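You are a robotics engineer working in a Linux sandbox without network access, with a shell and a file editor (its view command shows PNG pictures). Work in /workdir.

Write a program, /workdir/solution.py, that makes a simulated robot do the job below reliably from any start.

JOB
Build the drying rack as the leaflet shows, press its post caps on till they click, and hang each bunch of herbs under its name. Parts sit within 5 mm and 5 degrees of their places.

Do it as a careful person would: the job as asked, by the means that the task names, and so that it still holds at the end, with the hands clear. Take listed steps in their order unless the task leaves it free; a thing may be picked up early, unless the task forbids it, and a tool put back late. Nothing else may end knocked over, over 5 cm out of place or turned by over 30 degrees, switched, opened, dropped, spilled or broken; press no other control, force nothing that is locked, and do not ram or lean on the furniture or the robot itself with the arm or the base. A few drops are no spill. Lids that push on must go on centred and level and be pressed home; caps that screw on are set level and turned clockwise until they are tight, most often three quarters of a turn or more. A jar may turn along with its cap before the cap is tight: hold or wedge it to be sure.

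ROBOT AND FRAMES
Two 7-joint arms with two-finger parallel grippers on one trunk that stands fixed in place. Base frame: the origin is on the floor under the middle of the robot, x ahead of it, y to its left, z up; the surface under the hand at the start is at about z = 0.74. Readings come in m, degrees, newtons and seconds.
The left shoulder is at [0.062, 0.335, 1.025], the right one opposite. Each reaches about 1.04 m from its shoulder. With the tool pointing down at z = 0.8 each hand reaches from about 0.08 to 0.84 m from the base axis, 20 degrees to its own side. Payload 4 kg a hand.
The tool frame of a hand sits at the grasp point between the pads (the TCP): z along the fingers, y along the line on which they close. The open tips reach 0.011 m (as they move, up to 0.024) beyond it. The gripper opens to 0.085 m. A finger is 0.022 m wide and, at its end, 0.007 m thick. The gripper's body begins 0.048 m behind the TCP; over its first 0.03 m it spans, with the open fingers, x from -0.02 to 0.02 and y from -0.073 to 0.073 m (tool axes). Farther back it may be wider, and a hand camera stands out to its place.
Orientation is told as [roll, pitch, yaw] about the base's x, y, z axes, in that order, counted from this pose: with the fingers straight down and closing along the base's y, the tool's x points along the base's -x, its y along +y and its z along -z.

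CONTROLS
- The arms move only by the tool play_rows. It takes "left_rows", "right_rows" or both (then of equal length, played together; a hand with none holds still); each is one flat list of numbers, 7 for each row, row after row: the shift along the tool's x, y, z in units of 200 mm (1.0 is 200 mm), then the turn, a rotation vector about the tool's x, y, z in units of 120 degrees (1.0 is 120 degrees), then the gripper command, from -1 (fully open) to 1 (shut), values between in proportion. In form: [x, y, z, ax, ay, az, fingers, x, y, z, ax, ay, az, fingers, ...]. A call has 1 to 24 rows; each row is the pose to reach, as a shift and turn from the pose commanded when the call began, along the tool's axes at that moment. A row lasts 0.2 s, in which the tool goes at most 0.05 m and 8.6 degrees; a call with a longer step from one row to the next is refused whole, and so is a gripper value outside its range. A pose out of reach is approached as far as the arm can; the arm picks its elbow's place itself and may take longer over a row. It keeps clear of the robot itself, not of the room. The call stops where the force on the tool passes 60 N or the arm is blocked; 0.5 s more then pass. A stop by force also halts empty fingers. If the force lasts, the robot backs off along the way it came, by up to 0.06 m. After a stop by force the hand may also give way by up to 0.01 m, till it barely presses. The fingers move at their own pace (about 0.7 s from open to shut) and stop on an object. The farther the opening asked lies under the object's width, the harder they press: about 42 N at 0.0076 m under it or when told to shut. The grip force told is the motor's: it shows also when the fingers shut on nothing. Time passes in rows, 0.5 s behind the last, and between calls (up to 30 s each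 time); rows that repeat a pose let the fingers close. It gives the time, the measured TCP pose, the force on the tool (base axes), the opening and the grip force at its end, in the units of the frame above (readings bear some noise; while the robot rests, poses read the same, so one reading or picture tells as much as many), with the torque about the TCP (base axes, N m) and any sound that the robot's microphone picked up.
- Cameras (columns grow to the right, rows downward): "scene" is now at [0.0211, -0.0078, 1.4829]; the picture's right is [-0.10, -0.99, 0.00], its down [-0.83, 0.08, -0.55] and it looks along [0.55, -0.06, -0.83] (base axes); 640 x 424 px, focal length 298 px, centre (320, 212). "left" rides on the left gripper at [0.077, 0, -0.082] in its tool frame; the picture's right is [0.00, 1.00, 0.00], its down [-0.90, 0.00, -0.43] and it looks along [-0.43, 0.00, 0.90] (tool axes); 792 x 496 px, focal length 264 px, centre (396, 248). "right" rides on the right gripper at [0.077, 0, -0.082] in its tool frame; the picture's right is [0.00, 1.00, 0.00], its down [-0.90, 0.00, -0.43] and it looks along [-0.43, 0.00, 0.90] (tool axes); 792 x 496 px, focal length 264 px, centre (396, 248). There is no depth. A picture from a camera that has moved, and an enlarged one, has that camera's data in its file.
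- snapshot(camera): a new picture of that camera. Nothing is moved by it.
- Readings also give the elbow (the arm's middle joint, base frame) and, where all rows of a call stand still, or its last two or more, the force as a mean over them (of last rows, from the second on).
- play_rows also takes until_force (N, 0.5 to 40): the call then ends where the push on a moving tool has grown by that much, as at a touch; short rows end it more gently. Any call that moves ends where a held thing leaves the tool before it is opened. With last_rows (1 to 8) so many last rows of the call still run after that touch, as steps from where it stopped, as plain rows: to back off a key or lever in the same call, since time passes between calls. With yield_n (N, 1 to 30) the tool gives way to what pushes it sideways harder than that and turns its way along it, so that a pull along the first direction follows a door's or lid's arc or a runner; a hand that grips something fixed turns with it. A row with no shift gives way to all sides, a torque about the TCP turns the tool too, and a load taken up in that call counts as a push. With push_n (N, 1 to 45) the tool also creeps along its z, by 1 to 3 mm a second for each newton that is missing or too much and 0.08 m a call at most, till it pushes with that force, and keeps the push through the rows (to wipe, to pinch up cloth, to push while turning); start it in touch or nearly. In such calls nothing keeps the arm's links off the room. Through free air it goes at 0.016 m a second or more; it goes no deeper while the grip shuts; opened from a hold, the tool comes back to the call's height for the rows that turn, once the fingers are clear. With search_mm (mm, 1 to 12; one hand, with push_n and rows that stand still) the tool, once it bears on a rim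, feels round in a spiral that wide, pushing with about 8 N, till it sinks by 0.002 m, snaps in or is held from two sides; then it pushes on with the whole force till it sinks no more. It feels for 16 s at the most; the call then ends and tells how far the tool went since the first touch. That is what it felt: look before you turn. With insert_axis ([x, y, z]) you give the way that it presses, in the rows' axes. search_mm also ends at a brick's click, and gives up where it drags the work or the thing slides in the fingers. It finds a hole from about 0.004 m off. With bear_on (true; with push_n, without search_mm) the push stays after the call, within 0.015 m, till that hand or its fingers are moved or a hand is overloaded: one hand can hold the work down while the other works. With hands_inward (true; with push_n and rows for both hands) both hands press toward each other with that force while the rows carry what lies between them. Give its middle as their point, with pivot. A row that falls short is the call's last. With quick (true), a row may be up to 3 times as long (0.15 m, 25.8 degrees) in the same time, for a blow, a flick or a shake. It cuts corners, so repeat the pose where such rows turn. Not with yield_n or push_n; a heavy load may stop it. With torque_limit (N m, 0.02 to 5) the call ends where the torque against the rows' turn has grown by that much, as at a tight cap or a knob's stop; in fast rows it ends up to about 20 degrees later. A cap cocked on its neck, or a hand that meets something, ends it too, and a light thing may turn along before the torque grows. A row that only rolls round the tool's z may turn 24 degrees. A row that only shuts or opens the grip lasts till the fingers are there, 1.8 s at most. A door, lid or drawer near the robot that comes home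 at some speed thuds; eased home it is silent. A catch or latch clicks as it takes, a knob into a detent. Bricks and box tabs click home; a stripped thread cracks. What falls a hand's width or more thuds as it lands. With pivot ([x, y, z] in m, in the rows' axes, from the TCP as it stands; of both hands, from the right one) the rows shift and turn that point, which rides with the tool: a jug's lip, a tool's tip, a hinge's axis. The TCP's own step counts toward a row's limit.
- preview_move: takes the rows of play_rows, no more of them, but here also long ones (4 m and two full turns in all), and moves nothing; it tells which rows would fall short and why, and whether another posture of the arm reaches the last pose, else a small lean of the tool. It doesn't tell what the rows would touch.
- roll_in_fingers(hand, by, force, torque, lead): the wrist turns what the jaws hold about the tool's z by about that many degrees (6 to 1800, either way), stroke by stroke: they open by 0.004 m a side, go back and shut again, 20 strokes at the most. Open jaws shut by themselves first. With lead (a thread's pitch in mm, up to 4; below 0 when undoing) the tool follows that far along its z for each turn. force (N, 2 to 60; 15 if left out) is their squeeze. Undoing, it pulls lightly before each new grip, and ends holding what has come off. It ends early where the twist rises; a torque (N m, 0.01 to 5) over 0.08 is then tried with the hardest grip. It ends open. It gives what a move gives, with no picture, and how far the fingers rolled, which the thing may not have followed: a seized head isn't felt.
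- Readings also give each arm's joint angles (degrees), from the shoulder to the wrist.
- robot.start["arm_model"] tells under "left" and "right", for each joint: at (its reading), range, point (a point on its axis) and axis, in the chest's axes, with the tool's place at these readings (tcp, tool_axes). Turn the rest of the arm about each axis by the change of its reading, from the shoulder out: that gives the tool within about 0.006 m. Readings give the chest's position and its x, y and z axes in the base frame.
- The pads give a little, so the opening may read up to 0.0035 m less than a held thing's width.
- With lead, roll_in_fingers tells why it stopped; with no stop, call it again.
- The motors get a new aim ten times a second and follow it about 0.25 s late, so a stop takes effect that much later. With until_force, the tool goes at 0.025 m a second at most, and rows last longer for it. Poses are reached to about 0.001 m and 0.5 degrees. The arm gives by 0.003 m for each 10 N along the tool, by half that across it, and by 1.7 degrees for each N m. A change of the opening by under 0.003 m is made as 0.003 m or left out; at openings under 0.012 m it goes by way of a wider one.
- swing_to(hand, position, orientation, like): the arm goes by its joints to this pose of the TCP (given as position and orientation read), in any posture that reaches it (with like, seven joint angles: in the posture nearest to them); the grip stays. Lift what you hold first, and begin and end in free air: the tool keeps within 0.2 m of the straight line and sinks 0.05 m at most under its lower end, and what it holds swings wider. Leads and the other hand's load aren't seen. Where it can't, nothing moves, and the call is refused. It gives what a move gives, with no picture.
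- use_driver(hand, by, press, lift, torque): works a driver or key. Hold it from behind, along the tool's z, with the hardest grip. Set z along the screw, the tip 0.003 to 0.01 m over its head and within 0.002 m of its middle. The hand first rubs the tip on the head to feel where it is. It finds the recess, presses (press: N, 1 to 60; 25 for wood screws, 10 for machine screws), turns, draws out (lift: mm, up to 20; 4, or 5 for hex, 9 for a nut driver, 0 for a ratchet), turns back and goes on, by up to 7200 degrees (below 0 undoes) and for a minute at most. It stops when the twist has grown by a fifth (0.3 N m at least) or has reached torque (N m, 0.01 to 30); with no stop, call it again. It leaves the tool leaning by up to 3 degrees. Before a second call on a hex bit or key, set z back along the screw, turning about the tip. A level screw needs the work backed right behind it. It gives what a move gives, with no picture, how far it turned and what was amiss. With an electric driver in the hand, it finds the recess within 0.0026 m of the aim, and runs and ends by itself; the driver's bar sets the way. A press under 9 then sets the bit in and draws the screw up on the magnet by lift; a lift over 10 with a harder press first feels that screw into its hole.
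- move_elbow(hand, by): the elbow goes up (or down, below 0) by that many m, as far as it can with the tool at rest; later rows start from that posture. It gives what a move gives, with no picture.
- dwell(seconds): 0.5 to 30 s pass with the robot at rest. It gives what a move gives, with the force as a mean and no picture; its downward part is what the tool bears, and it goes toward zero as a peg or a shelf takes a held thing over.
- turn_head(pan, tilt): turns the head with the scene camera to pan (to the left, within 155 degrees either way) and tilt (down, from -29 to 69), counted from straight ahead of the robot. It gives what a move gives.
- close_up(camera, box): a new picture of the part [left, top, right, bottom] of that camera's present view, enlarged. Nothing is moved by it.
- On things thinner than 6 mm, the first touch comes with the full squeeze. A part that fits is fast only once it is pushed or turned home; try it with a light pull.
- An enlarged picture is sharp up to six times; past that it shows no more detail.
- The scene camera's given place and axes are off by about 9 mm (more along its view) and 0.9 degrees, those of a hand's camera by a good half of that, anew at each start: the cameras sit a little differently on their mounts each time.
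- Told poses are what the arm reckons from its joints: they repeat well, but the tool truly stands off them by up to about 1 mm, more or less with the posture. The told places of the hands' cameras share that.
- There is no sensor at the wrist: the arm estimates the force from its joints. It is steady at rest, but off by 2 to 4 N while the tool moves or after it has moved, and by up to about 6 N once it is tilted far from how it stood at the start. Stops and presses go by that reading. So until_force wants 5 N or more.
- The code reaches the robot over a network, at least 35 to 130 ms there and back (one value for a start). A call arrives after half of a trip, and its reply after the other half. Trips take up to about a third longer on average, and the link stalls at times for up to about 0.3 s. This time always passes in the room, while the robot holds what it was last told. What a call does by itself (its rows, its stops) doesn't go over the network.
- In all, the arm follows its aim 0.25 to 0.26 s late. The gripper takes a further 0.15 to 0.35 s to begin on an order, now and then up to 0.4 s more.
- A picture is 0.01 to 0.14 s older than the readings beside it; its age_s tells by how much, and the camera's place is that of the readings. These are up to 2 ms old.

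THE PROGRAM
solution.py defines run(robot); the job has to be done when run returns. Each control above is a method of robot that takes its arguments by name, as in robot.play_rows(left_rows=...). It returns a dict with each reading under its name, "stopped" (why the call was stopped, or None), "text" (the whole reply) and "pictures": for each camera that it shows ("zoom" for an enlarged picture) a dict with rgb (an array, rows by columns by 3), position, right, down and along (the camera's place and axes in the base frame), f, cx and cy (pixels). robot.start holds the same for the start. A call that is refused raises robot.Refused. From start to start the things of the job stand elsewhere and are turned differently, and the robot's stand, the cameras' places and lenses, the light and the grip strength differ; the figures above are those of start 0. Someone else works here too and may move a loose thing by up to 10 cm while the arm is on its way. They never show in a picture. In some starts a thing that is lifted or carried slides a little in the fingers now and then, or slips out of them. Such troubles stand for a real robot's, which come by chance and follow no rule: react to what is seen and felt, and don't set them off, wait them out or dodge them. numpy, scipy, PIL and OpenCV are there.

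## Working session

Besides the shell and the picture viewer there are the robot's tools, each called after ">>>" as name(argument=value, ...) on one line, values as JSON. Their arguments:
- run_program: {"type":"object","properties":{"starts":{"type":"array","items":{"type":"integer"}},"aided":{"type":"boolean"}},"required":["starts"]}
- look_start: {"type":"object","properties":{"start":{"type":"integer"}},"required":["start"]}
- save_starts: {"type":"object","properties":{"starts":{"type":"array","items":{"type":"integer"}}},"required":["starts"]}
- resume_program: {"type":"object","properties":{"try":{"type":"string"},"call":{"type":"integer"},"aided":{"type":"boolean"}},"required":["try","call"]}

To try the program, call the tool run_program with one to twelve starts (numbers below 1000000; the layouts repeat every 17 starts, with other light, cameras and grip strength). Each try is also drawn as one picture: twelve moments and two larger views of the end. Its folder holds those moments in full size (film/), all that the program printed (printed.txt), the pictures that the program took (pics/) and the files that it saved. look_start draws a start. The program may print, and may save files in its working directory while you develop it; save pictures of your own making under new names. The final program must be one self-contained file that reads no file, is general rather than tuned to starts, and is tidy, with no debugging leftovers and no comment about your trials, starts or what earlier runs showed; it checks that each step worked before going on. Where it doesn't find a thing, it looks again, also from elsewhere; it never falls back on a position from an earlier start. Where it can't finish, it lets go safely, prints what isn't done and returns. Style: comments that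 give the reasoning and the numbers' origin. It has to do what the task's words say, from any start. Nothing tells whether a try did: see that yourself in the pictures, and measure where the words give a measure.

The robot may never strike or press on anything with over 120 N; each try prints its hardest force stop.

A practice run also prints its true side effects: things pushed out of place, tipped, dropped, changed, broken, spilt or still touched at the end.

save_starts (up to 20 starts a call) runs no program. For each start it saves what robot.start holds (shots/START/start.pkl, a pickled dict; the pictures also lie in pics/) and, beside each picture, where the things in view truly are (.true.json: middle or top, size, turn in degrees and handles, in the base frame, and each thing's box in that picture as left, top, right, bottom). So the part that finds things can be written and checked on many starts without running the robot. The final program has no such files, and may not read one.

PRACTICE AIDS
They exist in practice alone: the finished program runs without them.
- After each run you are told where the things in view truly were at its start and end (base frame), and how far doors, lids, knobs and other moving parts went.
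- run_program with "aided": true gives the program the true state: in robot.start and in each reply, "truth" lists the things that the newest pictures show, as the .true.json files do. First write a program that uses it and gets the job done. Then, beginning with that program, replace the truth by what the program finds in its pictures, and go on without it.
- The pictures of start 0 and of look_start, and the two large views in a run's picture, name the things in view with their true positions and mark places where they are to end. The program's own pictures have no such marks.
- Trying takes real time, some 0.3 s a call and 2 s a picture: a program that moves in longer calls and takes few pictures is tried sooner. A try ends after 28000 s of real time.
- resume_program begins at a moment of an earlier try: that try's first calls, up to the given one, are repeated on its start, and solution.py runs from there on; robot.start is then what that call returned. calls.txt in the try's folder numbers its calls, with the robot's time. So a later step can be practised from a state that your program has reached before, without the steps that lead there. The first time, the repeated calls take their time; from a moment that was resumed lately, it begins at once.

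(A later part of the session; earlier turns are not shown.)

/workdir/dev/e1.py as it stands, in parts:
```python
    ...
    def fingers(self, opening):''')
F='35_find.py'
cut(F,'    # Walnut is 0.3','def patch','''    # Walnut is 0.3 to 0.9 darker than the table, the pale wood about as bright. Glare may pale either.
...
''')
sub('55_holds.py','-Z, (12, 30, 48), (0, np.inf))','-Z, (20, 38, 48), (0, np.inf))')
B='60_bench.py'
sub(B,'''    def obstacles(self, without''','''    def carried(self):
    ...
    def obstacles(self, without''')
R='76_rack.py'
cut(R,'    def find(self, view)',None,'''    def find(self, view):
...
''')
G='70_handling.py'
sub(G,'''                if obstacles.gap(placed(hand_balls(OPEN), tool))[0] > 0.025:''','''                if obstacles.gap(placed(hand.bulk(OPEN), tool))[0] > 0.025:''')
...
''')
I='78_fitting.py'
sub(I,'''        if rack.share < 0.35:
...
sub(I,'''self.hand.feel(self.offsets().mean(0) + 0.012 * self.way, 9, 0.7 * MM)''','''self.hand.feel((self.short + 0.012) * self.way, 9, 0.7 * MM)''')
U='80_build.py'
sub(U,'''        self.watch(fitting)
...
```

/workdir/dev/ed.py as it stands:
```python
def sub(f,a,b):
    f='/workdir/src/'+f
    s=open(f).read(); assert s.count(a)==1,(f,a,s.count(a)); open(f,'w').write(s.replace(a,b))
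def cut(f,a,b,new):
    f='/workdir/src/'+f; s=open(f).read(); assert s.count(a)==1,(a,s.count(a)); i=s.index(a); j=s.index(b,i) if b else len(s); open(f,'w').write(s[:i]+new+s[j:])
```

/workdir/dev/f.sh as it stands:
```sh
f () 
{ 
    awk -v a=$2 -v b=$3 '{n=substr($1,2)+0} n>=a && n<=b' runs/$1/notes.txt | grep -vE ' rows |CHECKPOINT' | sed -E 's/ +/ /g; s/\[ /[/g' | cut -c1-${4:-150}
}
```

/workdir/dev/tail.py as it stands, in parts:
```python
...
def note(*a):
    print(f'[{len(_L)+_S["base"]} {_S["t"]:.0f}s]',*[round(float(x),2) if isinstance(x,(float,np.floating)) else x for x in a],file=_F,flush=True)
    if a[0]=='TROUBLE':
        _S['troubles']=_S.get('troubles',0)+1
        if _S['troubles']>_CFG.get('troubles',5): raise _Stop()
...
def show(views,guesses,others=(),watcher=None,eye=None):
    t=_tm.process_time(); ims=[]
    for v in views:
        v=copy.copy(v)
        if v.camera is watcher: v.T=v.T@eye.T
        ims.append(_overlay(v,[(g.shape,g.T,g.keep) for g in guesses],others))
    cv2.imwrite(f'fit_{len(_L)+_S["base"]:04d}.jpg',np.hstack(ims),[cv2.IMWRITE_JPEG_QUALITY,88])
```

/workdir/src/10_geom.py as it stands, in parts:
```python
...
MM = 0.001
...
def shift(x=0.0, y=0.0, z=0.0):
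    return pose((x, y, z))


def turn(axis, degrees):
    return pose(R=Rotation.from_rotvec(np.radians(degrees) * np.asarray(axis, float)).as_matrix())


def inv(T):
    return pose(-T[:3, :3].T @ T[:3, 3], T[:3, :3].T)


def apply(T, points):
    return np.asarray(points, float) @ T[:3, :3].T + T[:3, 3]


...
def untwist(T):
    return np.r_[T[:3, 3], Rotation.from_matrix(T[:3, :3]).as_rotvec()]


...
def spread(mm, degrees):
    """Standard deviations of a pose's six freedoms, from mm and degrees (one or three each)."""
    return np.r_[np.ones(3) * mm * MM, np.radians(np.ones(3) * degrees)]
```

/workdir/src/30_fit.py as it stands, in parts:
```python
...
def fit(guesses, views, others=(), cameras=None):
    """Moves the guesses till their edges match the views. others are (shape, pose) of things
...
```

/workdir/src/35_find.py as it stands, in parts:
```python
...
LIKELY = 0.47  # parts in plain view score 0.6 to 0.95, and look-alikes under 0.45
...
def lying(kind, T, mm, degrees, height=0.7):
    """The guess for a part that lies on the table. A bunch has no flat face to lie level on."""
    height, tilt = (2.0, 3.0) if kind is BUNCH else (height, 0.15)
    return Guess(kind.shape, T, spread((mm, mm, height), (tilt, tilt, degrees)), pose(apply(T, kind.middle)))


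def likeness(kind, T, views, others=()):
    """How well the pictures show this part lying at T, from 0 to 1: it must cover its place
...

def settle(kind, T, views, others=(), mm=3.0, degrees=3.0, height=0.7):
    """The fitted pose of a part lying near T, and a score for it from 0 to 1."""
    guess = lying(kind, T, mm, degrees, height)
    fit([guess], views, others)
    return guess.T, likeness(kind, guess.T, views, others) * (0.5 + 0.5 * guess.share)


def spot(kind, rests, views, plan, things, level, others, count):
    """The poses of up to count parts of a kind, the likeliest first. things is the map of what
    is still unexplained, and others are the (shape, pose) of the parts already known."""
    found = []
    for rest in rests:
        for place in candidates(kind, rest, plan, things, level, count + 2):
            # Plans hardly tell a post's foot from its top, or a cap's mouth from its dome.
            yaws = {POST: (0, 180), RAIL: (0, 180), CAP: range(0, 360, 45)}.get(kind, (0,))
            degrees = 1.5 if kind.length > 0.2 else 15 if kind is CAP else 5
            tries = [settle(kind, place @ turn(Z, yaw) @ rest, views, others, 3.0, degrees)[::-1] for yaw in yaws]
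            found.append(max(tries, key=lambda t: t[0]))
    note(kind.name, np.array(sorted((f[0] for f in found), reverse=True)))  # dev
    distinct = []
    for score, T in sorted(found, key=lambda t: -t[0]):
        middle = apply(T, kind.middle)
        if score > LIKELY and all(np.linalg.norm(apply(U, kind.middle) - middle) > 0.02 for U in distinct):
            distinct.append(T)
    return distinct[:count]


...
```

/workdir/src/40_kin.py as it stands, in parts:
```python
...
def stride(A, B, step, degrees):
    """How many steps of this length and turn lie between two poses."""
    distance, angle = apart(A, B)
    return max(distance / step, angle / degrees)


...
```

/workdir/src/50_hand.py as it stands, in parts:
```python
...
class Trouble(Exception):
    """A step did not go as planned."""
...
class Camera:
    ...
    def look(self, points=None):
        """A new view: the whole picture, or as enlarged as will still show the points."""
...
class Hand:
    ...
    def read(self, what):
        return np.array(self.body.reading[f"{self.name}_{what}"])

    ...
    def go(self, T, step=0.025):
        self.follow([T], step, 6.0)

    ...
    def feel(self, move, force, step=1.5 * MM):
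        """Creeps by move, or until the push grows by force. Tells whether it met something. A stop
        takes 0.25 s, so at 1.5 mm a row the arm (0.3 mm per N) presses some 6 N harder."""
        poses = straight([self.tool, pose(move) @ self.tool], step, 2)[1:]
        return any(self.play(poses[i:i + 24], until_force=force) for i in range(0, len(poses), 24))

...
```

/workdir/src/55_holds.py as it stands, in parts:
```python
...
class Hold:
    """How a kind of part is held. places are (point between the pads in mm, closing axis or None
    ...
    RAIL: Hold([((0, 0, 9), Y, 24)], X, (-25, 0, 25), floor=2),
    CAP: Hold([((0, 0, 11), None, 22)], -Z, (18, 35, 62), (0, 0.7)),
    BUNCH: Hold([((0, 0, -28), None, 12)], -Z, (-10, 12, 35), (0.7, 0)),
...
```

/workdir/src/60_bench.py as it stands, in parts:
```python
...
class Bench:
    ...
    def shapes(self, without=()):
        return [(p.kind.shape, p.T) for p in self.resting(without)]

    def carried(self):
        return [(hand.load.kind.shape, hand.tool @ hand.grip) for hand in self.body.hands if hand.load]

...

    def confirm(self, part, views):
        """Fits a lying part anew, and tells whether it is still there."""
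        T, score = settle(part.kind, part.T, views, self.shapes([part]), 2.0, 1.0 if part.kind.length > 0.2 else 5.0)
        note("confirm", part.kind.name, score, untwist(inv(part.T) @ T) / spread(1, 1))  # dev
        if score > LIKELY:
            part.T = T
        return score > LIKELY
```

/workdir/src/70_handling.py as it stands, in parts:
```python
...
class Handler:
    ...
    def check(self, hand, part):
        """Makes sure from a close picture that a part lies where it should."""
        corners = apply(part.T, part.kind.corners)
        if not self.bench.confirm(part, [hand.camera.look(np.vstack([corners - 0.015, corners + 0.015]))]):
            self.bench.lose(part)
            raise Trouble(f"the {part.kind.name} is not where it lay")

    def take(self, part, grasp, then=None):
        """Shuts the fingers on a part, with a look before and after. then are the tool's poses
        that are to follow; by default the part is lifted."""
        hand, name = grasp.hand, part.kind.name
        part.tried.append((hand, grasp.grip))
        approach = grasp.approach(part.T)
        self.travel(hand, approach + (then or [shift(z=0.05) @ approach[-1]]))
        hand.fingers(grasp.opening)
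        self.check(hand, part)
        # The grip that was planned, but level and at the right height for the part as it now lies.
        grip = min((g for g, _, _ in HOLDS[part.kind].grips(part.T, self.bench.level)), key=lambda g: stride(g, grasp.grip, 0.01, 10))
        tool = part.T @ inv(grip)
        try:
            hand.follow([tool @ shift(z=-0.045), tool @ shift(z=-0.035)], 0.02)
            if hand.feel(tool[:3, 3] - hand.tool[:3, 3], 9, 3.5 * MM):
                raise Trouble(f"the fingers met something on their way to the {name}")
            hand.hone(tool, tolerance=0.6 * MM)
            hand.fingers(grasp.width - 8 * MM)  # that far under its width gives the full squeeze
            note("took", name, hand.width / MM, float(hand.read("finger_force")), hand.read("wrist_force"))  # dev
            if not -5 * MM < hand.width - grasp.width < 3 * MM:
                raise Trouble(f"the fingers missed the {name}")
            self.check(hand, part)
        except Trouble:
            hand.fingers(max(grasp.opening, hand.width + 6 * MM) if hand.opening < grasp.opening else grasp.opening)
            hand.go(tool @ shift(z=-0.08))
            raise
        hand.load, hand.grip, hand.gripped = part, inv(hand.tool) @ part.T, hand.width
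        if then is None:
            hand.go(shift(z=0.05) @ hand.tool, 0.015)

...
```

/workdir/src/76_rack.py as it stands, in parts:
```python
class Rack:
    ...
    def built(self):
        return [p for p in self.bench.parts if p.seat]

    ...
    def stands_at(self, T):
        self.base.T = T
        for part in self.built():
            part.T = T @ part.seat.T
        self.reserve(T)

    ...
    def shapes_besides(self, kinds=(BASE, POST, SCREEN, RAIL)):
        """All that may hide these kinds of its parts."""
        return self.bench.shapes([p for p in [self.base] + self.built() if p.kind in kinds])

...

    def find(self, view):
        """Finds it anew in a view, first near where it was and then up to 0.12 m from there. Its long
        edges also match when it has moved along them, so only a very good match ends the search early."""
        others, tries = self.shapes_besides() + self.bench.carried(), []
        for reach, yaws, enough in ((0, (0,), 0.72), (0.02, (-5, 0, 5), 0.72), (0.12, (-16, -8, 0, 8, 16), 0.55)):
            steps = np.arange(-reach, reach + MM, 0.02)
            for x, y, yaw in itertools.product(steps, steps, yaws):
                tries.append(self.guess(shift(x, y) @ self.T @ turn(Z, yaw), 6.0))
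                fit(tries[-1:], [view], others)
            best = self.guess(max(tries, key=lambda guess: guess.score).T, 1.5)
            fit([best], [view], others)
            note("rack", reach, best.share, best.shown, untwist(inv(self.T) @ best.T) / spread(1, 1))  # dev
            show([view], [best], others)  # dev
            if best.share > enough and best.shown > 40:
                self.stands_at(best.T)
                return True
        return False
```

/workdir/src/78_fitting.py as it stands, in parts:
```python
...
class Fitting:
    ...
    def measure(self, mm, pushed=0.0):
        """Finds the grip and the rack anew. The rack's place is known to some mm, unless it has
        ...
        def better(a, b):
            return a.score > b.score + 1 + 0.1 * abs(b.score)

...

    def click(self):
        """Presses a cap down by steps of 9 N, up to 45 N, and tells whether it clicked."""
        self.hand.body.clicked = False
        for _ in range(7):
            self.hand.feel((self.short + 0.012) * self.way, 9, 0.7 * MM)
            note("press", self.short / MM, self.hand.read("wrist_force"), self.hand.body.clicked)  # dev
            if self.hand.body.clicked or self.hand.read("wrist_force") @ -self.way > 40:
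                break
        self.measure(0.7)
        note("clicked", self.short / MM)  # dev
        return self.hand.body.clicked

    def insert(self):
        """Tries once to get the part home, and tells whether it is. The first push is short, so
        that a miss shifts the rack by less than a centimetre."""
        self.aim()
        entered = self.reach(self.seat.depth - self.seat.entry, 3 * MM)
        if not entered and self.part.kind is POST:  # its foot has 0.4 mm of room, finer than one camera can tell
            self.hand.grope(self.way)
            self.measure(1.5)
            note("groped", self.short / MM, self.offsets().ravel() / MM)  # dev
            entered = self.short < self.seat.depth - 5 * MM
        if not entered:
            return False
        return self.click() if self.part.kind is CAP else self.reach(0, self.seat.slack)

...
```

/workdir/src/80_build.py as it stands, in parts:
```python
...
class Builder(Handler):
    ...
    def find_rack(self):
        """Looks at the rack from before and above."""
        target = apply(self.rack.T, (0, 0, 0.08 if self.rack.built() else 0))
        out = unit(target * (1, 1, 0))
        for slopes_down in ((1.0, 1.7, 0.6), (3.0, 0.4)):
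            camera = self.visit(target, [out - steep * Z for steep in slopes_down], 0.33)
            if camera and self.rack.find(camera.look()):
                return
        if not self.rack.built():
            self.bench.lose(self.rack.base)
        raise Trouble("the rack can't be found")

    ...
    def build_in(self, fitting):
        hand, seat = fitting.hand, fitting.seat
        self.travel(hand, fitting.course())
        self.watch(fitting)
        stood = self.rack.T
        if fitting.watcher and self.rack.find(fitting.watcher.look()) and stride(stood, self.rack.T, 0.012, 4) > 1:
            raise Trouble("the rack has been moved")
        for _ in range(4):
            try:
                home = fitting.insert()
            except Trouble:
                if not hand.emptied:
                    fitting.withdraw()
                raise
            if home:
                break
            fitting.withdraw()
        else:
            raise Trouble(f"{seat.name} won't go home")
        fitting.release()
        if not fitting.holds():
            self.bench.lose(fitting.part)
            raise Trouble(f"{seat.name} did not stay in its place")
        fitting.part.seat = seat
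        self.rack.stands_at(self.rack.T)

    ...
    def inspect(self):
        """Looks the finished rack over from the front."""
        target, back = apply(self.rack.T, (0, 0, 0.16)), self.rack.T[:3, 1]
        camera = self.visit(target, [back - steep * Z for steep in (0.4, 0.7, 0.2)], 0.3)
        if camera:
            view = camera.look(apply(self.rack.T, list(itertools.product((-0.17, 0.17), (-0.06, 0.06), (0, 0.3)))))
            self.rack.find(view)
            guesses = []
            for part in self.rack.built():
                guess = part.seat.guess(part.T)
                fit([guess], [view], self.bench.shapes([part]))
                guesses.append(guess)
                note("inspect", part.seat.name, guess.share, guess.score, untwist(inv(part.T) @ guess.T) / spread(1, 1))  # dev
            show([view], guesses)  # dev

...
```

View /tmp/a.png

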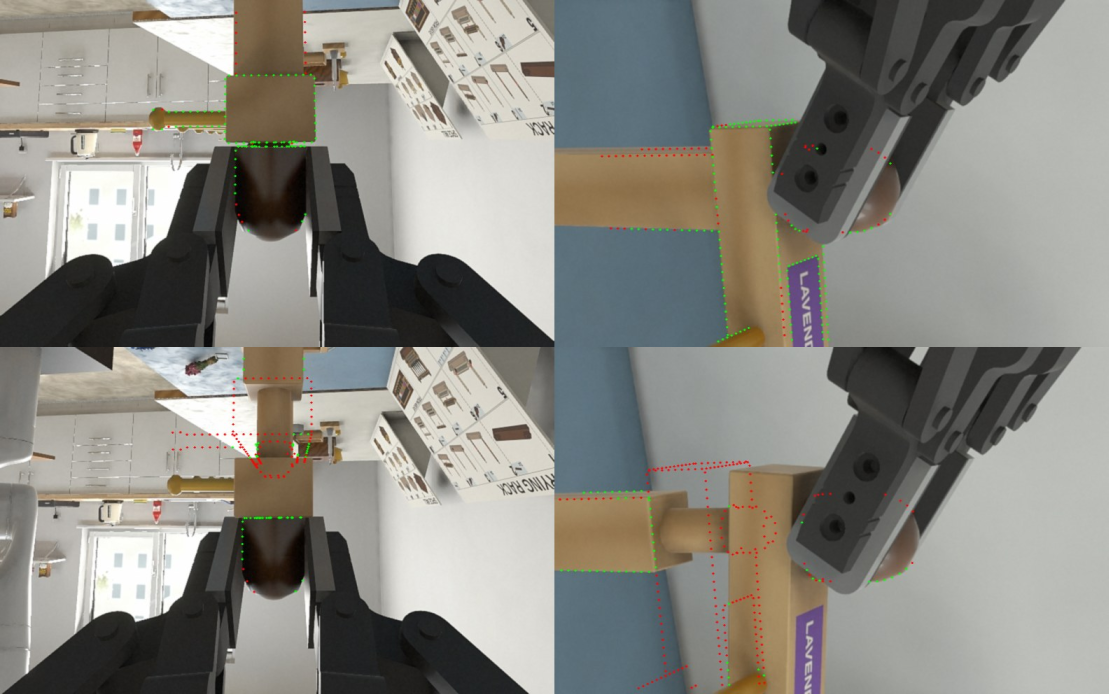

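```bash
cd /workdir/dev; cat > e2.py <<'E'
from ed import sub, cut
F='35_find.py'
sub(F,'''    """The fitted pose of a part lying near T, and a score for it from 0 to 1."""
    guess = lying(kind, T, mm, degrees, height)
    fit([guess], views, others)
    return guess.T, likeness(kind, guess.T, views, others) * (0.5 + 0.5 * guess.share)
''','''    """A score from 0 to 1 for a part lying near T, and its fitted guess."""
    guess = lying(kind, T, mm, degrees)
    fit([guess], views, others)
    return likeness(kind, guess.T, views, others) * (0.5 + 0.5 * guess.share), guess
''')
sub(F,'def settle(kind, T, views, others=(), mm=3.0, degrees=3.0, height=0.7):','def settle(kind, T, views, others, mm, degrees):')
sub(F,'views, others, 3.0, degrees)[::-1] for yaw in yaws]','views, others, 3.0, degrees) for yaw in yaws]')
sub(F,'''    for score, T in sorted(found, key=lambda t: -t[0]):
        middle = apply(T, kind.middle)
''','''    for score, guess in sorted(found, key=lambda t: -t[0]):
        middle = apply(guess.T, kind.middle)
''')
sub(F,'''            distinct.append(T)''','''            distinct.append(guess.T)''')
B='60_bench.py'
cut(B,'    def confirm(self',None,'''    def confirm(self, part, views):
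        """Fits a lying part anew, and tells whether it is still there. Its edges show that even
        where glare takes its colour."""
        score, guess = settle(part.kind, part.T, views, self.shapes([part]), 2.0, 1.0 if part.kind.length > 0.2 else 5.0)
        note("confirm", part.kind.name, score, guess.share, guess.shown, untwist(inv(part.T) @ guess.T) / spread(1, 1))  # dev
        there = score > LIKELY or (guess.share > 0.6 and guess.shown > 30)
        if there:
            part.T = guess.T
        return there


''')
G='70_handling.py'
sub(G,'''            hand.go(tool @ shift(z=-0.08))
            raise
''','''            hand.go(tool @ shift(z=-0.08))
            if part in self.bench.parts:
                self.check(hand, part)
            raise
''')
sub('55_holds.py','CAP: Hold([((0, 0, 11), None, 22)], -Z, (18, 35, 62), (0, 0.7)),','CAP: Hold([((0, 0, 15), None, 22)], -Z, (25, 40, 62), (0, 0.7)),')
R='76_rack.py'
cut(R,'    def find(self, view)',None,'''    def find(self, view):
        """Its pose in a view, or None: first near where it was, then up to 0.12 m from there. The bare
        base matches by up to 0.6 when it has moved along its length, so it has to match better."""
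        others, tries = self.shapes_besides() + self.bench.carried(), []
        sure = 0.55 if self.built() else 0.72
        for reach, yaws, enough in ((0, (0,), sure), (0.02, (-5, 0, 5), sure), (0.12, (-16, -8, 0, 8, 16), 0.5)):
            steps = np.arange(-reach, reach + MM, 0.02)
            for x, y, yaw in itertools.product(steps, steps, yaws):
                tries.append(self.guess(shift(x, y) @ self.T @ turn(Z, yaw), 6.0))
                fit(tries[-1:], [view], others)
            best = self.guess(max(tries, key=lambda guess: guess.score).T, 1.5)
            fit([best], [view], others)
            note("rack", reach, best.share, best.shown, untwist(inv(self.T) @ best.T) / spread(1, 1))  # dev
            show([view], [best], others)  # dev
            if best.share > enough and best.shown > 40:
                return best.T
        return None


''')
U='80_build.py'
sub(U,'''            if camera and self.rack.find(camera.look()):
                return
''','''            T = camera and self.rack.find(camera.look())
            if T is not None:
                return self.rack.stands_at(T)
''')
sub(U,'''        stood = self.rack.T
        if fitting.watcher and self.rack.find(fitting.watcher.look()) and stride(stood, self.rack.T, 0.012, 4) > 1:
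            raise Trouble("the rack has been moved")
''','''        T = fitting.watcher and self.rack.find(fitting.watcher.look())
        if T is not None and stride(self.rack.T, T, 0.008, 3) > 1:
            self.rack.stands_at(T)
            raise Trouble("the rack has been moved")
''')
sub(U,'''            self.rack.find(view)
''','''            T = self.rack.find(view)
            self.rack.stands_at(T)
''')
I='78_fitting.py'
cut(I,'    def click(self)','    def insert(self)','''    def click(self):
        """Presses a cap down ever harder, and tells whether it clicked. The arm gives by 12 mm at 40 N."""
        self.hand.body.clicked = False
        for force in (20, 30, 40):
            self.hand.feel((self.short + 0.016) * self.way, force, 1 * MM)
            self.measure(0.7)
            note("press", force, self.short / MM, self.hand.read("wrist_force"), self.hand.body.clicked)  # dev
            if self.hand.body.clicked:
                break
        return self.hand.body.clicked

''')
E
python3 e2.py; cd ..; grep -n "settle(" src/*; python3 dev/build.py dev troubles=4; python3 dev/names.py; ls runs/017_start1 | grep state | sort -t_ -k2 -n | tr '\n' ' '; grep -n "" runs/017_start1/calls.txt | sed -n '372,377p' | cut -c1-120
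```

```text
src/35_find.py:166:def settle(kind, T, views, others, mm, degrees):
src/35_find.py:182:            tries = [settle(kind, place @ turn(Z, yaw) @ rest, views, others, 3.0, degrees) for yaw in yaws]
src/60_bench.py:157:        score, guess = settle(part.kind, part.T, views, self.shapes([part]), 2.0, 1.0 if part.kind.length > 0.2 else 5.0)
2489 lines
undefined set()
unused ['_get', '_none', '_io', '_os', 'persistent_id', 'persistent_load', '_js']
unknown self attrs set()
unread attrs {'wood'}
state_0.pkl state_30.pkl state_58.pkl state_67.pkl state_96.pkl state_107.pkl state_115.pkl state_134.pkl state_144.pkl state_166.pkl state_175.pkl state_220.pkl state_231.pkl state_258.pkl state_262.pkl state_273.pkl state_293.pkl state_303.pkl state_344.pkl state_354.pkl state_375.pkl state_385.pkl state_468.pkl state_552.pkl state_559.pkl state_567.pkl state_649.pkl state_732.pkl state_740.pkl state_748.pkl state_816.pkl 372:372 661.4 s play_rows
373:373 663.6 s play_rows
374:374 663.7 s snapshot
375:375 663.9 s close_up
376:376 668.2 s play_rows
377:377 672.9 s play_rows
```

>>> run_program(starts=[1,2,3,4])

```text
start 1: the program ran to its end; ended at 791 s after 415 calls; force stops 1, the hardest at 60 N; side effects: rack beam is still touched; rack knob1 is still touched; picture: runs/018_start1/film.png
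truly, at the start (base frame, m): rack base middle [0.574, -0.055, 0.757], turned -98.0 degrees; rack post middle [0.28, -0.065, 0.75], turned 92.0 degrees; drying screen middle [0.418, 0.188, 0.748], turned 0.0 degrees; wooden key middle [0.343, -0.523, 0.746], turned -57.0 degrees; wooden key middle [0.601, -0.583, 0.746], turned -46.0 degrees; rack post middle [0.339, -0.03, 0.75], turned 83.0 degrees; drying screen middle [0.453, 0.351, 0.748], turned -3.0 degrees; wooden key middle [0.527, -0.503, 0.746], turned 166.0 degrees; wooden key middle [0.647, -0.469, 0.746], turned -157.0 degrees; lavender bunch middle [0.532, -0.322, 0.752], turned -84.0 degrees; marigold bunch middle [0.354, -0.268, 0.752], turned -88.0 degrees; mint bunch middle [0.552, -0.396, 0.752], turned -87.0 degrees; rose bunch middle [0.374, -0.429, 0.752], turned -57.0 degrees; chamomile bunch middle [0.495, -0.258, 0.752], turned -93.0 degrees; cornflower bunch middle [0.34, -0.337, 0.752], turned -92.0 degrees; peg rail middle [0.424, -0.048, 0.749], turned -94.0 degrees
truly, at the end (base frame, m): rack base middle [0.574, -0.055, 0.757], turned -98.0 degrees; rack post middle [0.554, -0.189, 0.879], turned 82.0 degrees; drying screen middle [0.575, -0.055, 0.81], turned -98.0 degrees; wooden key middle [0.59, 0.079, 0.838], turned -99.0 degrees; wooden key middle [0.55, -0.188, 0.796], turned -98.0 degrees; rack post middle [0.594, 0.077, 0.879], turned -99.0 degrees; drying screen middle [0.575, -0.056, 0.852], turned -99.0 degrees; wooden key middle [0.589, 0.079, 0.796], turned -99.0 degrees; wooden key middle [0.55, -0.188, 0.838], turned -98.0 degrees; lavender bunch middle [0.532, -0.322, 0.752], turned -84.0 degrees; marigold bunch middle [0.354, -0.268, 0.752], turned -88.0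 degrees; mint bunch middle [0.552, -0.396, 0.752], turned -87.0 degrees; rose bunch middle [0.374, -0.429, 0.752], turned -57.0 degrees; chamomile bunch middle [0.495, -0.258, 0.752], turned -93.0 degrees; cornflower bunch middle [0.34, -0.337, 0.752], turned -92.0 degrees; peg rail middle [0.556, -0.054, 0.994], turned -99.0 degrees
real 1101 cpu 140 calls 415 {'t': 790.7, 'pics': 166, 'base': 0, 'troubles': 5}

start 2: the program ran to its end; ended at 121 s after 54 calls; force stops 0; side effects: rack beam is still touched; picture: runs/018_start2/film.png
truly, at the start (base frame, m): rack base middle [0.672, 0.048, 0.757], turned -90.0 degrees; rack post middle [0.382, 0.009, 0.75], turned 90.0 degrees; drying screen middle [0.532, 0.289, 0.748], turned 2.0 degrees; wooden key middle [0.752, -0.463, 0.746], turned 46.0 degrees; wooden key middle [0.623, -0.397, 0.746], turned -63.0 degrees; rack post middle [0.456, 0.082, 0.75], turned 90.0 degrees; drying screen middle [0.55, 0.408, 0.748], turned -1.0 degrees; wooden key middle [0.512, -0.456, 0.746], turned -27.0 degrees; wooden key middle [0.444, -0.369, 0.746], turned -5.0 degrees; lavender bunch middle [0.624, -0.222, 0.752], turned -86.0 degrees; marigold bunch middle [0.458, -0.167, 0.752], turned -87.0 degrees; mint bunch middle [0.67, -0.298, 0.752], turned -69.0 degrees; rose bunch middle [0.476, -0.297, 0.752], turned -95.0 degrees; chamomile bunch middle [0.625, -0.156, 0.752], turned -91.0 degrees; cornflower bunch middle [0.469, -0.224, 0.752], turned -88.0 degrees; peg rail middle [0.54, 0.031, 0.749], turned -96.0 degrees
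truly, at the end (base frame, m): rack base middle [0.62, 0.048, 0.757], turned -91.0 degrees; rack post middle [0.382, 0.009, 0.75], turned 90.0 degrees; drying screen middle [0.532, 0.289, 0.748], turned 2.0 degrees; wooden key middle [0.752, -0.463, 0.746], turned 46.0 degrees; wooden key middle [0.623, -0.397, 0.746], turned -63.0 degrees; rack post middle [0.456, 0.082, 0.75], turned 90.0 degrees; drying screen middle [0.55, 0.408, 0.748], turned -1.0 degrees; wooden key middle [0.512, -0.456, 0.746], turned -27.0 degrees; wooden key middle [0.444, -0.369, 0.746], turned -5.0 degrees; lavender bunch middle [0.624, -0.222, 0.752], turned -86.0 degrees; marigold bunch middle [0.458, -0.167, 0.752], turned -87.0 degrees; mint bunch middle [0.67, -0.298, 0.752], turned -69.0 degrees; rose bunch middle [0.476, -0.297, 0.752], turned -95.0 degrees; chamomile bunch middle [0.507, -0.054, 0.752], turned 177.0 degrees; cornflower bunch middle [0.469, -0.224, 0.752], turned -88.0 degrees; peg rail middle [0.332, 0.506, 1.063], turned 45.0 degrees
real 243 cpu 97 calls 54 {'t': 120.4, 'pics': 14, 'base': 0, 'troubles': 5}

start 3: the program ran to its end; ended at 173 s after 74 calls; force stops 0; side effects: none; picture: runs/018_start3/film.png
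truly, at the start (base frame, m): rack base middle [0.664, -0.047, 0.757], turned -93.0 degrees; rack post middle [0.371, -0.065, 0.75], turned 90.0 degrees; drying screen middle [0.537, 0.189, 0.748], turned -3.0 degrees; wooden key middle [0.585, -0.451, 0.746], turned 104.0 degrees; wooden key middle [0.486, -0.57, 0.746], turned 142.0 degrees; rack post middle [0.421, -0.037, 0.75], turned 89.0 degrees; drying screen middle [0.629, 0.324, 0.748], turned 1.0 degrees; wooden key middle [0.636, -0.586, 0.746], turned -19.0 degrees; wooden key middle [0.387, -0.496, 0.746], turned 96.0 degrees; lavender bunch middle [0.628, -0.331, 0.752], turned -88.0 degrees; marigold bunch middle [0.444, -0.268, 0.752], turned -85.0 degrees; mint bunch middle [0.641, -0.397, 0.752], turned -88.0 degrees; rose bunch middle [0.492, -0.395, 0.752], turned -85.0 degrees; chamomile bunch middle [0.689, -0.244, 0.752], turned -91.0 degrees; cornflower bunch middle [0.473, -0.336, 0.752], turned -89.0 degrees; peg rail middle [0.517, -0.076, 0.749], turned -91.0 degrees
truly, at the end (base frame, m): rack base middle [0.62, -0.046, 0.757], turned -93.0 degrees; rack post middle [0.371, -0.065, 0.75], turned 90.0 degrees; drying screen middle [0.537, 0.189, 0.748], turned -3.0 degrees; wooden key middle [0.585, -0.451, 0.746], turned 104.0 degrees; rack post middle [0.421, -0.037, 0.75], turned 89.0 degrees; drying screen middle [0.629, 0.324, 0.748], turned 1.0 degrees; lavender bunch middle [0.628, -0.331, 0.752], turned -88.0 degrees; marigold bunch middle [0.444, -0.268, 0.752], turned -85.0 degrees; mint bunch middle [0.641, -0.397, 0.752], turned -88.0 degrees; rose bunch middle [0.492, -0.395, 0.752], turned -85.0 degrees; chamomile bunch middle [0.689, -0.244, 0.752], turned -91.0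 degrees; cornflower bunch middle [0.473, -0.336, 0.752], turned -89.0 degrees; peg rail middle [0.517, -0.076, 0.749], turned -91.0 degrees; post cap middle [0.742, 0.472, 0.751], turned -69.0 degrees; post cap middle [0.492, 0.452, 0.751], turned -102.0 degrees; leaflet middle [0.885, -0.312, 0.873], turned -84.0 degrees
real 196 cpu 39 calls 74 {'t': 172.4, 'pics': 19, 'base': 0, 'troubles': 5}

start 4: the program ran to its end; ended at 379 s after 156 calls; force stops 0; side effects: rack post2 is still touched; picture: runs/018_start4/film.png
truly, at the start (base frame, m): rack base middle [0.625, -0.115, 0.757], turned -88.0 degrees; rack post middle [0.349, -0.135, 0.75], turned 87.0 degrees; drying screen middle [0.621, 0.145, 0.748], turned 3.0 degrees; wooden key middle [0.427, -0.54, 0.746], turned 179.0 degrees; wooden key middle [0.522, -0.498, 0.746], turned -87.0 degrees; rack post middle [0.4, -0.12, 0.75], turned 89.0 degrees; drying screen middle [0.514, 0.28, 0.748], turned -6.0 degrees; wooden key middle [0.49, -0.632, 0.746], turned -123.0 degrees; wooden key middle [0.599, -0.613, 0.746], turned -173.0 degrees; lavender bunch middle [0.6, -0.371, 0.752], turned -97.0 degrees; marigold bunch middle [0.438, -0.303, 0.752], turned -90.0 degrees; mint bunch middle [0.583, -0.439, 0.752], turned -86.0 degrees; rose bunch middle [0.416, -0.441, 0.752], turned -83.0 degrees; chamomile bunch middle [0.587, -0.314, 0.752], turned -88.0 degrees; cornflower bunch middle [0.41, -0.376, 0.752], turned -95.0 degrees; peg rail middle [0.476, -0.083, 0.749], turned -88.0 degrees
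truly, at the end (base frame, m): rack base middle [0.594, -0.097, 0.757], turned -89.0 degrees; rack post middle [0.349, -0.135, 0.75], turned 87.0 degrees; drying screen middle [0.621, 0.145, 0.748], turned 3.0 degrees; wooden key middle [0.427, -0.54, 0.746], turned 179.0 degrees; wooden key middle [0.522, -0.498, 0.746], turned -87.0 degrees; rack post middle [0.313, 0.51, 1.071], turned -136.0 degrees; drying screen middle [0.514, 0.28, 0.748], turned -6.0 degrees; wooden key middle [0.49, -0.632, 0.746], turned -123.0 degrees; wooden key middle [0.599, -0.613, 0.746], turned -173.0 degrees; lavender bunch middle [0.6, -0.371, 0.752], turned -97.0 degrees; marigold bunch middle [0.438, -0.303, 0.752], turned -90.0 degrees; mint bunch middle [0.583, -0.439, 0.752], turned -86.0 degrees; rose bunch middle [0.416, -0.441, 0.752], turned -83.0 degrees; chamomile bunch middle [0.376, -0.55, 0.752], turned -1.0 degrees; cornflower bunch middle [0.41, -0.376, 0.752], turned -95.0 degrees; peg rail middle [0.468, -0.069, 0.749], turned 93.0 degrees
real 478 cpu 83 calls 156 {'t': 378.9, 'pics': 39, 'base': 0, 'troubles': 5}
```

```bash
cd /workdir; . dev/f.sh; f 018_start1 372 415 190; for s in 2 3 4; do echo == $s; f 018_start$s 10 200 140 | grep -vE "swing|camera|pads|rough"; done
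```

```text
[374 726s] watch 38 [-0.93 0.37 -0.03]
[375 726s] rack 0 0.66 340 [-0.34 1.15 0.33 0.07 0.02 0.1 ]
[377 726s] measure 2 0.73 0.6 361 [1.83 0.23 -1.03 0.09 -0.01 -0.16] [0.86 -0.97 1.18 0.01 -0.01 0. ] [0.93 0.13 -0.98]
[381 731s] measure 2 0.67 0.56 417 [-0.88 -0.11 -0.47 -0.1 0.37 0.15] [0.27 -0.09 0.48 0. 0.01 0.02] [0.94 0.46 -1.04]
[381 731s] aim 12.0 [-0.41 0.11 -0.79]
[384 738s] pushed 5.0 4.88 [-0.2 0.1 1.2]
[386 738s] measure 2 0.88 0.83 434 [-0.34 0.01 0.43 0.05 -0.02 -0.07] [-0.76 0.75 0.35 0.07 0.1 0.17] [0.56 1.01 -0.91]
[386 738s] reach 7.0 3.73 [0.39 0.64 -3.73]
[387 744s] REPLY heard: snap
[389 744s] measure 2 0.85 0.84 393 [-2.47 0.02 -1.54 -0.14 2.05 0.18] [0.69 1.02 -0.25 -0.06 0.04 -0.03] [0.45 0.98 -0.89]
[389 744s] press 20 0.05 [0.5 3.1 17.9] False
[392 750s] measure 2 0.86 0.85 395 [-1.85 0.06 -1.27 -0.18 1.66 0.24] [0.15 1.33 0.04 -0.16 -0.04 0.2 ] [0.55 0.98 -0.89]
[392 750s] press 30 0.13 [-2.4 3. 36.7] False
[393 756s] REPLY heard: pop | stops so far: 1, the hardest at 60 N | stopped in row 17 (left hand): the force on the tool passed its limit at 60 N (the readings are from after the stop); the
[395 756s] measure 2 0.86 0.86 420 [0.06 -0.03 -0.11 -0.06 0.13 0.03] [0.63 1.16 0.06 0.06 0.05 -0.66] [0.53 0.79 -0.94]
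[395 756s] press 40 1.2 [-1.1 3.7 6.5] False
[396 760s] REPLY stops so far: 1, the hardest at 60 N
[398 760s] measure 2 0.91 0.82 429 [-0.1 0.13 0.18 0.25 -0.01 -0.36] [-2.06 -2.73 0.16 0.14 -0.04 0.4 ] [0.14 1. -0.9 ]
[399 763s] REPLY stops so far: 1, the hardest at 60 N
[401 763s] measure 2 0.85 0.82 432 [-0.2 -0.06 0.17 0.04 -0.12 -0.01] [0.27 0.13 -0.03 -0.02 -0.02 -0.03] [-0.04 0.9 -0.95]
[401 763s] aim 12.0 [-0.08 0.16 -0.51]
[402 766s] REPLY stops so far: 1, the hardest at 60 N
[403 768s] REPLY stops so far: 1, the hardest at 60 N
[403 768s] pushed 5.0 5.11 [-1.4 0.7 -0.4]
[405 768s] measure 2 0.9 0.84 450 [-0.07 -0.09 0.14 -0.17 0.63 0.21] [0.11 -0.15 -0.2 -0.01 0.03 0.06] [0.04 0.7 -1.06]
[405 768s] reach 7.0 5.14 [-0.19 0.44 -5.14]
[406 775s] REPLY heard: snap | stops so far: 1, the hardest at 60 N
[408 775s] measure 2 0.84 0.86 407 [0.24 0.01 -0.03 0.19 0.03 -0.32] [-0.24 1.22 -0.07 -0.09 -0.01 -0.14] [-0.02 0.81 -1.01]
[408 775s] press 20 0.16 [-0.2 1.3 0.3] False
[409 781s] REPLY stops so far: 1, the hardest at 60 N
[411 781s] measure 2 0.83 0.86 385 [-0.03 0.06 0.05 -0.46 0.16 0.69] [0.99 -0.3 -0.2 0.05 -0.03 0.08] [-0. 0.63 -1.07]
[411 781s] press 30 0.12 [-1. 4.4 22.2] False
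[412 786s] REPLY stops so far: 1, the hardest at 60 N
[414 786s] measure 2 0.77 0.83 356 [-0.35 -0.08 -0. -0.13 1.87 0.14] [-0.14 2.11 0.01 -0.24 -0.05 0.36] [-0.06 0.94 -0.98]
[414 786s] press 40 0.28 [-2.5 3.8 43.6] False
[415 791s] REPLY stops so far: 1, the hardest at 60 N
[415 791s] TROUBLE the left arm fell short of its way (None)
== 2
[13 22s] screen [0.75 0.67]
[13 22s] base [0.89 0.43 0.05]
[13 22s] rail [0.86 0.86 0.2 ]
[13 22s] post [0.8 0.78 0.37 0.26]
[13 22s] bunch [0.82 0.81 0.8 0.8 0.79 0.77 0.03 0.03]
[13 22s] key [0.93 0.91 0.88 0.86 0.19 0.13]
[13 22s] cap [0.97 0.93 0.33 0.33]
[17 46s] lettering 1.24
[17 46s] path 6 [0.63 0.03] -90.06 ['rail']
[20 52s] confirm rail 0.95 0.94 237 [-1.21 -0.24 0.45 0.01 -0.08 -0.02]
[23 59s] took rail 23.9 37.1 [-0.7 -0.2 0.9]
[24 59s] confirm rail 0.94 0.91 183 [-0.03 0.23 0.1 0.02 0.02 0.02]
[25 61s] path 7 [0.62 0.05] -90.06 []
[29 72s] confirm base 0.87 0.73 198 [0.42 -0.09 0.38 -0.09 -0.1 0.07]
[32 79s] took base 43.9 37.3 [0.6 0.2 0.7]
[33 79s] confirm base 0.87 0.74 202 [-0.04 0.22 0.34 -0.17 0.18 -0. ]
[40 94s] rack 0 0.83 199 [0.2 0.85 0.01 0.45 -0.05 -0.06]
[40 94s] aside bunch 4 3.74 [0.51 -0.05 0.75]
[43 100s] confirm bunch 0.85 0.75 40 [0.98 -0.09 -1.24 0.16 1.15 -1.6 ]
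[46 106s] took bunch 12.0 25.0 [0. -0.1 0.8]
[47 106s] confirm bunch 0.73 0.6 15 [1.05 1.02 -0.66 -1.31 0.37 0.72]
[54 120s] confirm bunch 0.88 0.82 40 [-0.67 3.29 -0.41 -2.95 -0.68 1.29]
[54 120s] TROUBLE there is no place to lay the key aside
[54 120s] TROUBLE there is no place to lay the key aside
[54 120s] TROUBLE there is no place to lay the key aside
[54 120s] TROUBLE there is no place to lay the key aside
[54 120s] TROUBLE there is no place to lay the key aside
== 3
[13 23s] screen [0.76 0.71 0.22]
[13 23s] base [0.8 0.49 0.09]
[13 23s] rail [0.84 0.84 0.19]
[13 23s] post [0.78 0.71 0.42 0.24]
[13 23s] bunch [0.84 0.83 0.81 0.8 0.69 0.68 0.04 0.03]
[13 23s] key [0.94 0.93 0.93 0.9 0.14 0.14]
[13 23s] cap [0.99 0.98 0.42 0.29]
[17 48s] lettering 1.17
[17 48s] path 6 [0.62 -0.05] -92.78 []
[20 52s] confirm base 0.91 0.82 260 [-0.02 0.74 0.37 0.11 0.14 0.08]
[23 59s] took base 44.0 27.1 [-1.6 -1.6 1.9]
[24 59s] confirm base 0.9 0.83 205 [0.07 0.35 -0.11 0.15 0.11 0. ]
[30 68s] rack 0 0.81 193 [-0.73 1.52 0.26 -0.27 0.06 -0.3 ]
[30 68s] aside rail 9 5.1 [0.49 -0.06 0.75]
[33 75s] confirm rail 0.89 0.95 241 [0.76 0.27 -0.48 -0.01 0.03 -0.03]
[38 82s] confirm rail 0.89 0.94 241 [-0. -0.02 0.01 -0.01 0.04 0.01]
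[38 82s] TROUBLE the fingers met something on their way to the rail
[38 82s] aside rail 19 5.75 [0.49 -0.06 0.75]
[42 96s] confirm rail 0.89 0.95 239 [-0.5 0.02 0.9 -0.01 -0. 0.02]
[47 103s] confirm rail 0.88 0.94 240 [0.05 -0.26 0.06 0. 0.01 -0.02]
[47 103s] TROUBLE the fingers met something on their way to the rail
[47 103s] aside rail 33 6.68 [0.63 -0.51 0.75]
[51 118s] confirm rail 0.9 0.96 248 [0.03 0.3 -1.02 -0.01 -0.01 -0. ]
[56 125s] confirm rail 0.89 0.94 249 [0.17 0.16 -0.04 -0. 0.01 -0. ]
[56 125s] TROUBLE the fingers met something on their way to the rail
[56 125s] aside rail 42 7.25 [0.49 -0.06 0.75]
[60 141s] confirm rail 0.88 0.89 237 [-0.34 -0.92 1.08 0.03 -0.07 0.03]
[65 148s] confirm rail 0.86 0.87 241 [-0.04 0.01 -0.07 0.01 -0.1 0.01]
[65 148s] TROUBLE the fingers met something on their way to the rail
[65 148s] aside rail 55 8.11 [0.63 -0.51 0.75]
[69 165s] confirm rail 0.9 0.89 242 [-0.33 0.51 -0.7 0. 0.01 -0.02]
[74 172s] confirm rail 0.91 0.92 240 [-0.09 -0.2 -0.31 0.01 0.01 0.01]
[74 172s] TROUBLE the fingers met something on their way to the rail
== 4
[13 22s] screen [0.54 0.51 0.21 0.14]
[13 22s] base [0.65 0.43 0.11]
[13 22s] rail [0.51 0.51 0.5 ]
[13 22s] post [0.62 0.59 0.36 0.34]
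[13 22s] bunch [0.63 0.61 0.58 0.51 0.03 0.03 0.03 0.03]
[13 22s] key [0.91 0.84 0.77 0.76 0.39 0.15]
[13 22s] cap [0.95 0.72 0.47 0.43]
[16 42s] bunch [0.6 0.57 0.02 0.02]
[19 50s] lettering 1.12
[19 50s] path 5 [0.59 -0.1 ] -87.98 []
[22 55s] confirm base 0.77 0.85 89 [0.91 -1.46 1.59 0. -0.1 -0.02]
[25 62s] took base 44.0 36.9 [-0.7 0.5 3.6]
[26 62s] confirm base 0.0 0.82 104 [-0.71 -0.34 0.32 0.07 0.02 -0.17]
[32 73s] rack 0 0.83 199 [0.75 -0.37 -0.19 0.1 0.12 -0.05]
[32 73s] aside rail 2 3.79 [0.47 -0.09 0.75]
[39 90s] confirm rail 0.92 0.91 237 [0.67 1.84 0.65 0. -0.03 -0.05]
[44 96s] confirm rail 0.16 0.27 237 [-0.06 0.34 0.18 -0. 0.01 0.81]
[44 96s] TROUBLE the rail is not where it lay
[47 100s] rail [0.88 0.88 0.22]
[47 100s] aside bunch 39 7.03 [0.54 -0.29 0.75]
[50 118s] confirm bunch 0.86 0.72 72 [0.6 5.66 1.73 -2.53 2.5 0.33]
[53 124s] took bunch 12.4 29.9 [1.4 -0.6 -1.3]
[54 124s] confirm bunch 0.92 0.84 70 [1.31 -0.63 0.91 1.42 -0.2 0.31]
[61 139s] confirm bunch 0.89 0.78 64 [-0.63 6.51 -1.79 -2.78 0.33 -0.2 ]
[61 139s] fill the left post right 2.66 [0.4 -0.12 0.75]
[64 144s] confirm post 0.65 0.51 76 [-0.53 0.78 -2.14 -0.02 0.02 0. ]
[67 150s] took post 20.0 30.1 [1.2 0.4 1.2]
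[68 150s] confirm post 0.78 0.63 59 [-1.18 -0.64 0.75 -0.07 0.06 0. ]
[73 167s] watch 69 [-0.23 0.93 -0.29]
[74 167s] rack 0 0.73 169 [7.26 -14.03 1.23 0.08 0.01 0.47]
[74 167s] TROUBLE the rack has been moved
[79 185s] watch 69 [-0.22 0.93 -0.29]
[80 185s] rack 0 0.75 178 [0.52 -1.97 0.84 -0.07 0.03 -0.12]
[82 185s] measure 2 0.68 0.42 83 [-0.23 -0.03 -3.4 -0.78 -0.32 -0.43] [-2.33 0.45 0.48 -0.27 -0.01 0.61] [1.27 0.24 0.01]
[85 188s] measure 2 0.64 0.27 105 [0.23 0.04 0.69 0.05 -0.02 0.01] [-0.11 -0.24 0.38 -0.01 0. 0.12] [1.36 0.38 0.01]
[89 197s] rack 0 0.67 199 [-5.55 -0.85 2.12 0.17 0.01 -0.55]
[89 197s] rack 0.02 0.67 199 [-5.55 -0.85 2.12 0.17 0.01 -0.55]
[89 197s] rack 0.12 0.67 199 [-5.55 -0.85 2.12 0.17 0.01 -0.55]
[89 197s] TROUBLE the rack is not where it stood
[89 197s] aside post 1 3.83 [0.4 -0.12 0.75]
[97 243s] confirm post 0.79 0.68 76 [-0.88 -1.41 -0.06 -0.3 0.01 -0. ]
[97 243s] aside bunch 59 8.4 [0.38 -0.56 0.76]
[100 263s] confirm bunch 0.87 0.8 50 [-1. -1.64 -5.43 0.51 -0.03 -0.5 ]
[103 268s] took bunch 12.7 27.6 [0.5 -0.5 -0.9]
[104 268s] confirm bunch 0.89 0.82 17 [-0.35 -1.68 -0.87 1.07 0.67 -0.61]
[111 281s] confirm bunch 0.87 0.8 40 [0.26 -0.73 0.17 0.89 -0.43 -0.65]
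[111 281s] aside rail 1 3.5 [0.47 -0.07 0.75]
[114 286s] confirm rail 0.91 0.87 242 [0.42 -0.53 0.69 0.01 -0.03 -0.06]
[117 293s] took rail 24.0 37.0 [0.5 -2.1 -1.2]
[118 293s] confirm rail 0.9 0.88 208 [0.44 0.49 0.04 0.05 0.06 0.19]
[126 310s] confirm rail 0.94 0.94 245 [1.14 0.04 0.89 -0.01 -0.13 0.17]
[126 310s] fill the left post left 2.29 [0.4 -0.12 0.75]
[133 327s] confirm post 0.61 0.33 66 [-0.18 -3.34 0.01 -0.28 0.01 0. ]
[136 333s] took post 20.0 33.6 [0.4 3.4 1.6]
[137 333s] confirm post 0.49 0.44 63 [0.06 -6.01 0.06 -0.63 -0. 0. ]
[143 352s] watch 69 [-0.22 0.93 -0.29]
[144 352s] rack 0 0.74 185 [1.19 12. -2.6 -0.02 -0.04 -0.45]
[144 352s] TROUBLE the rack has been moved
[149 370s] watch 69 [-0.23 0.93 -0.29]
[150 370s] rack 0 0.82 178 [-0.08 1.28 -1.14 0.12 0.05 0.02]
[152 370s] measure 2 0.75 0.29 95 [-3.13 -0.09 -0.06 -0.75 -0.49 -0.14] [-0.33 -2.37 -0.52 -0.15 0.02 0.22] [0.72 -0.91 -0.6 ]
[156 379s] rack 0 0.84 199 [-1.02 1.27 -1.26 0.02 0.02 -0.07]
[156 379s] TROUBLE the rack is not where it stood
```

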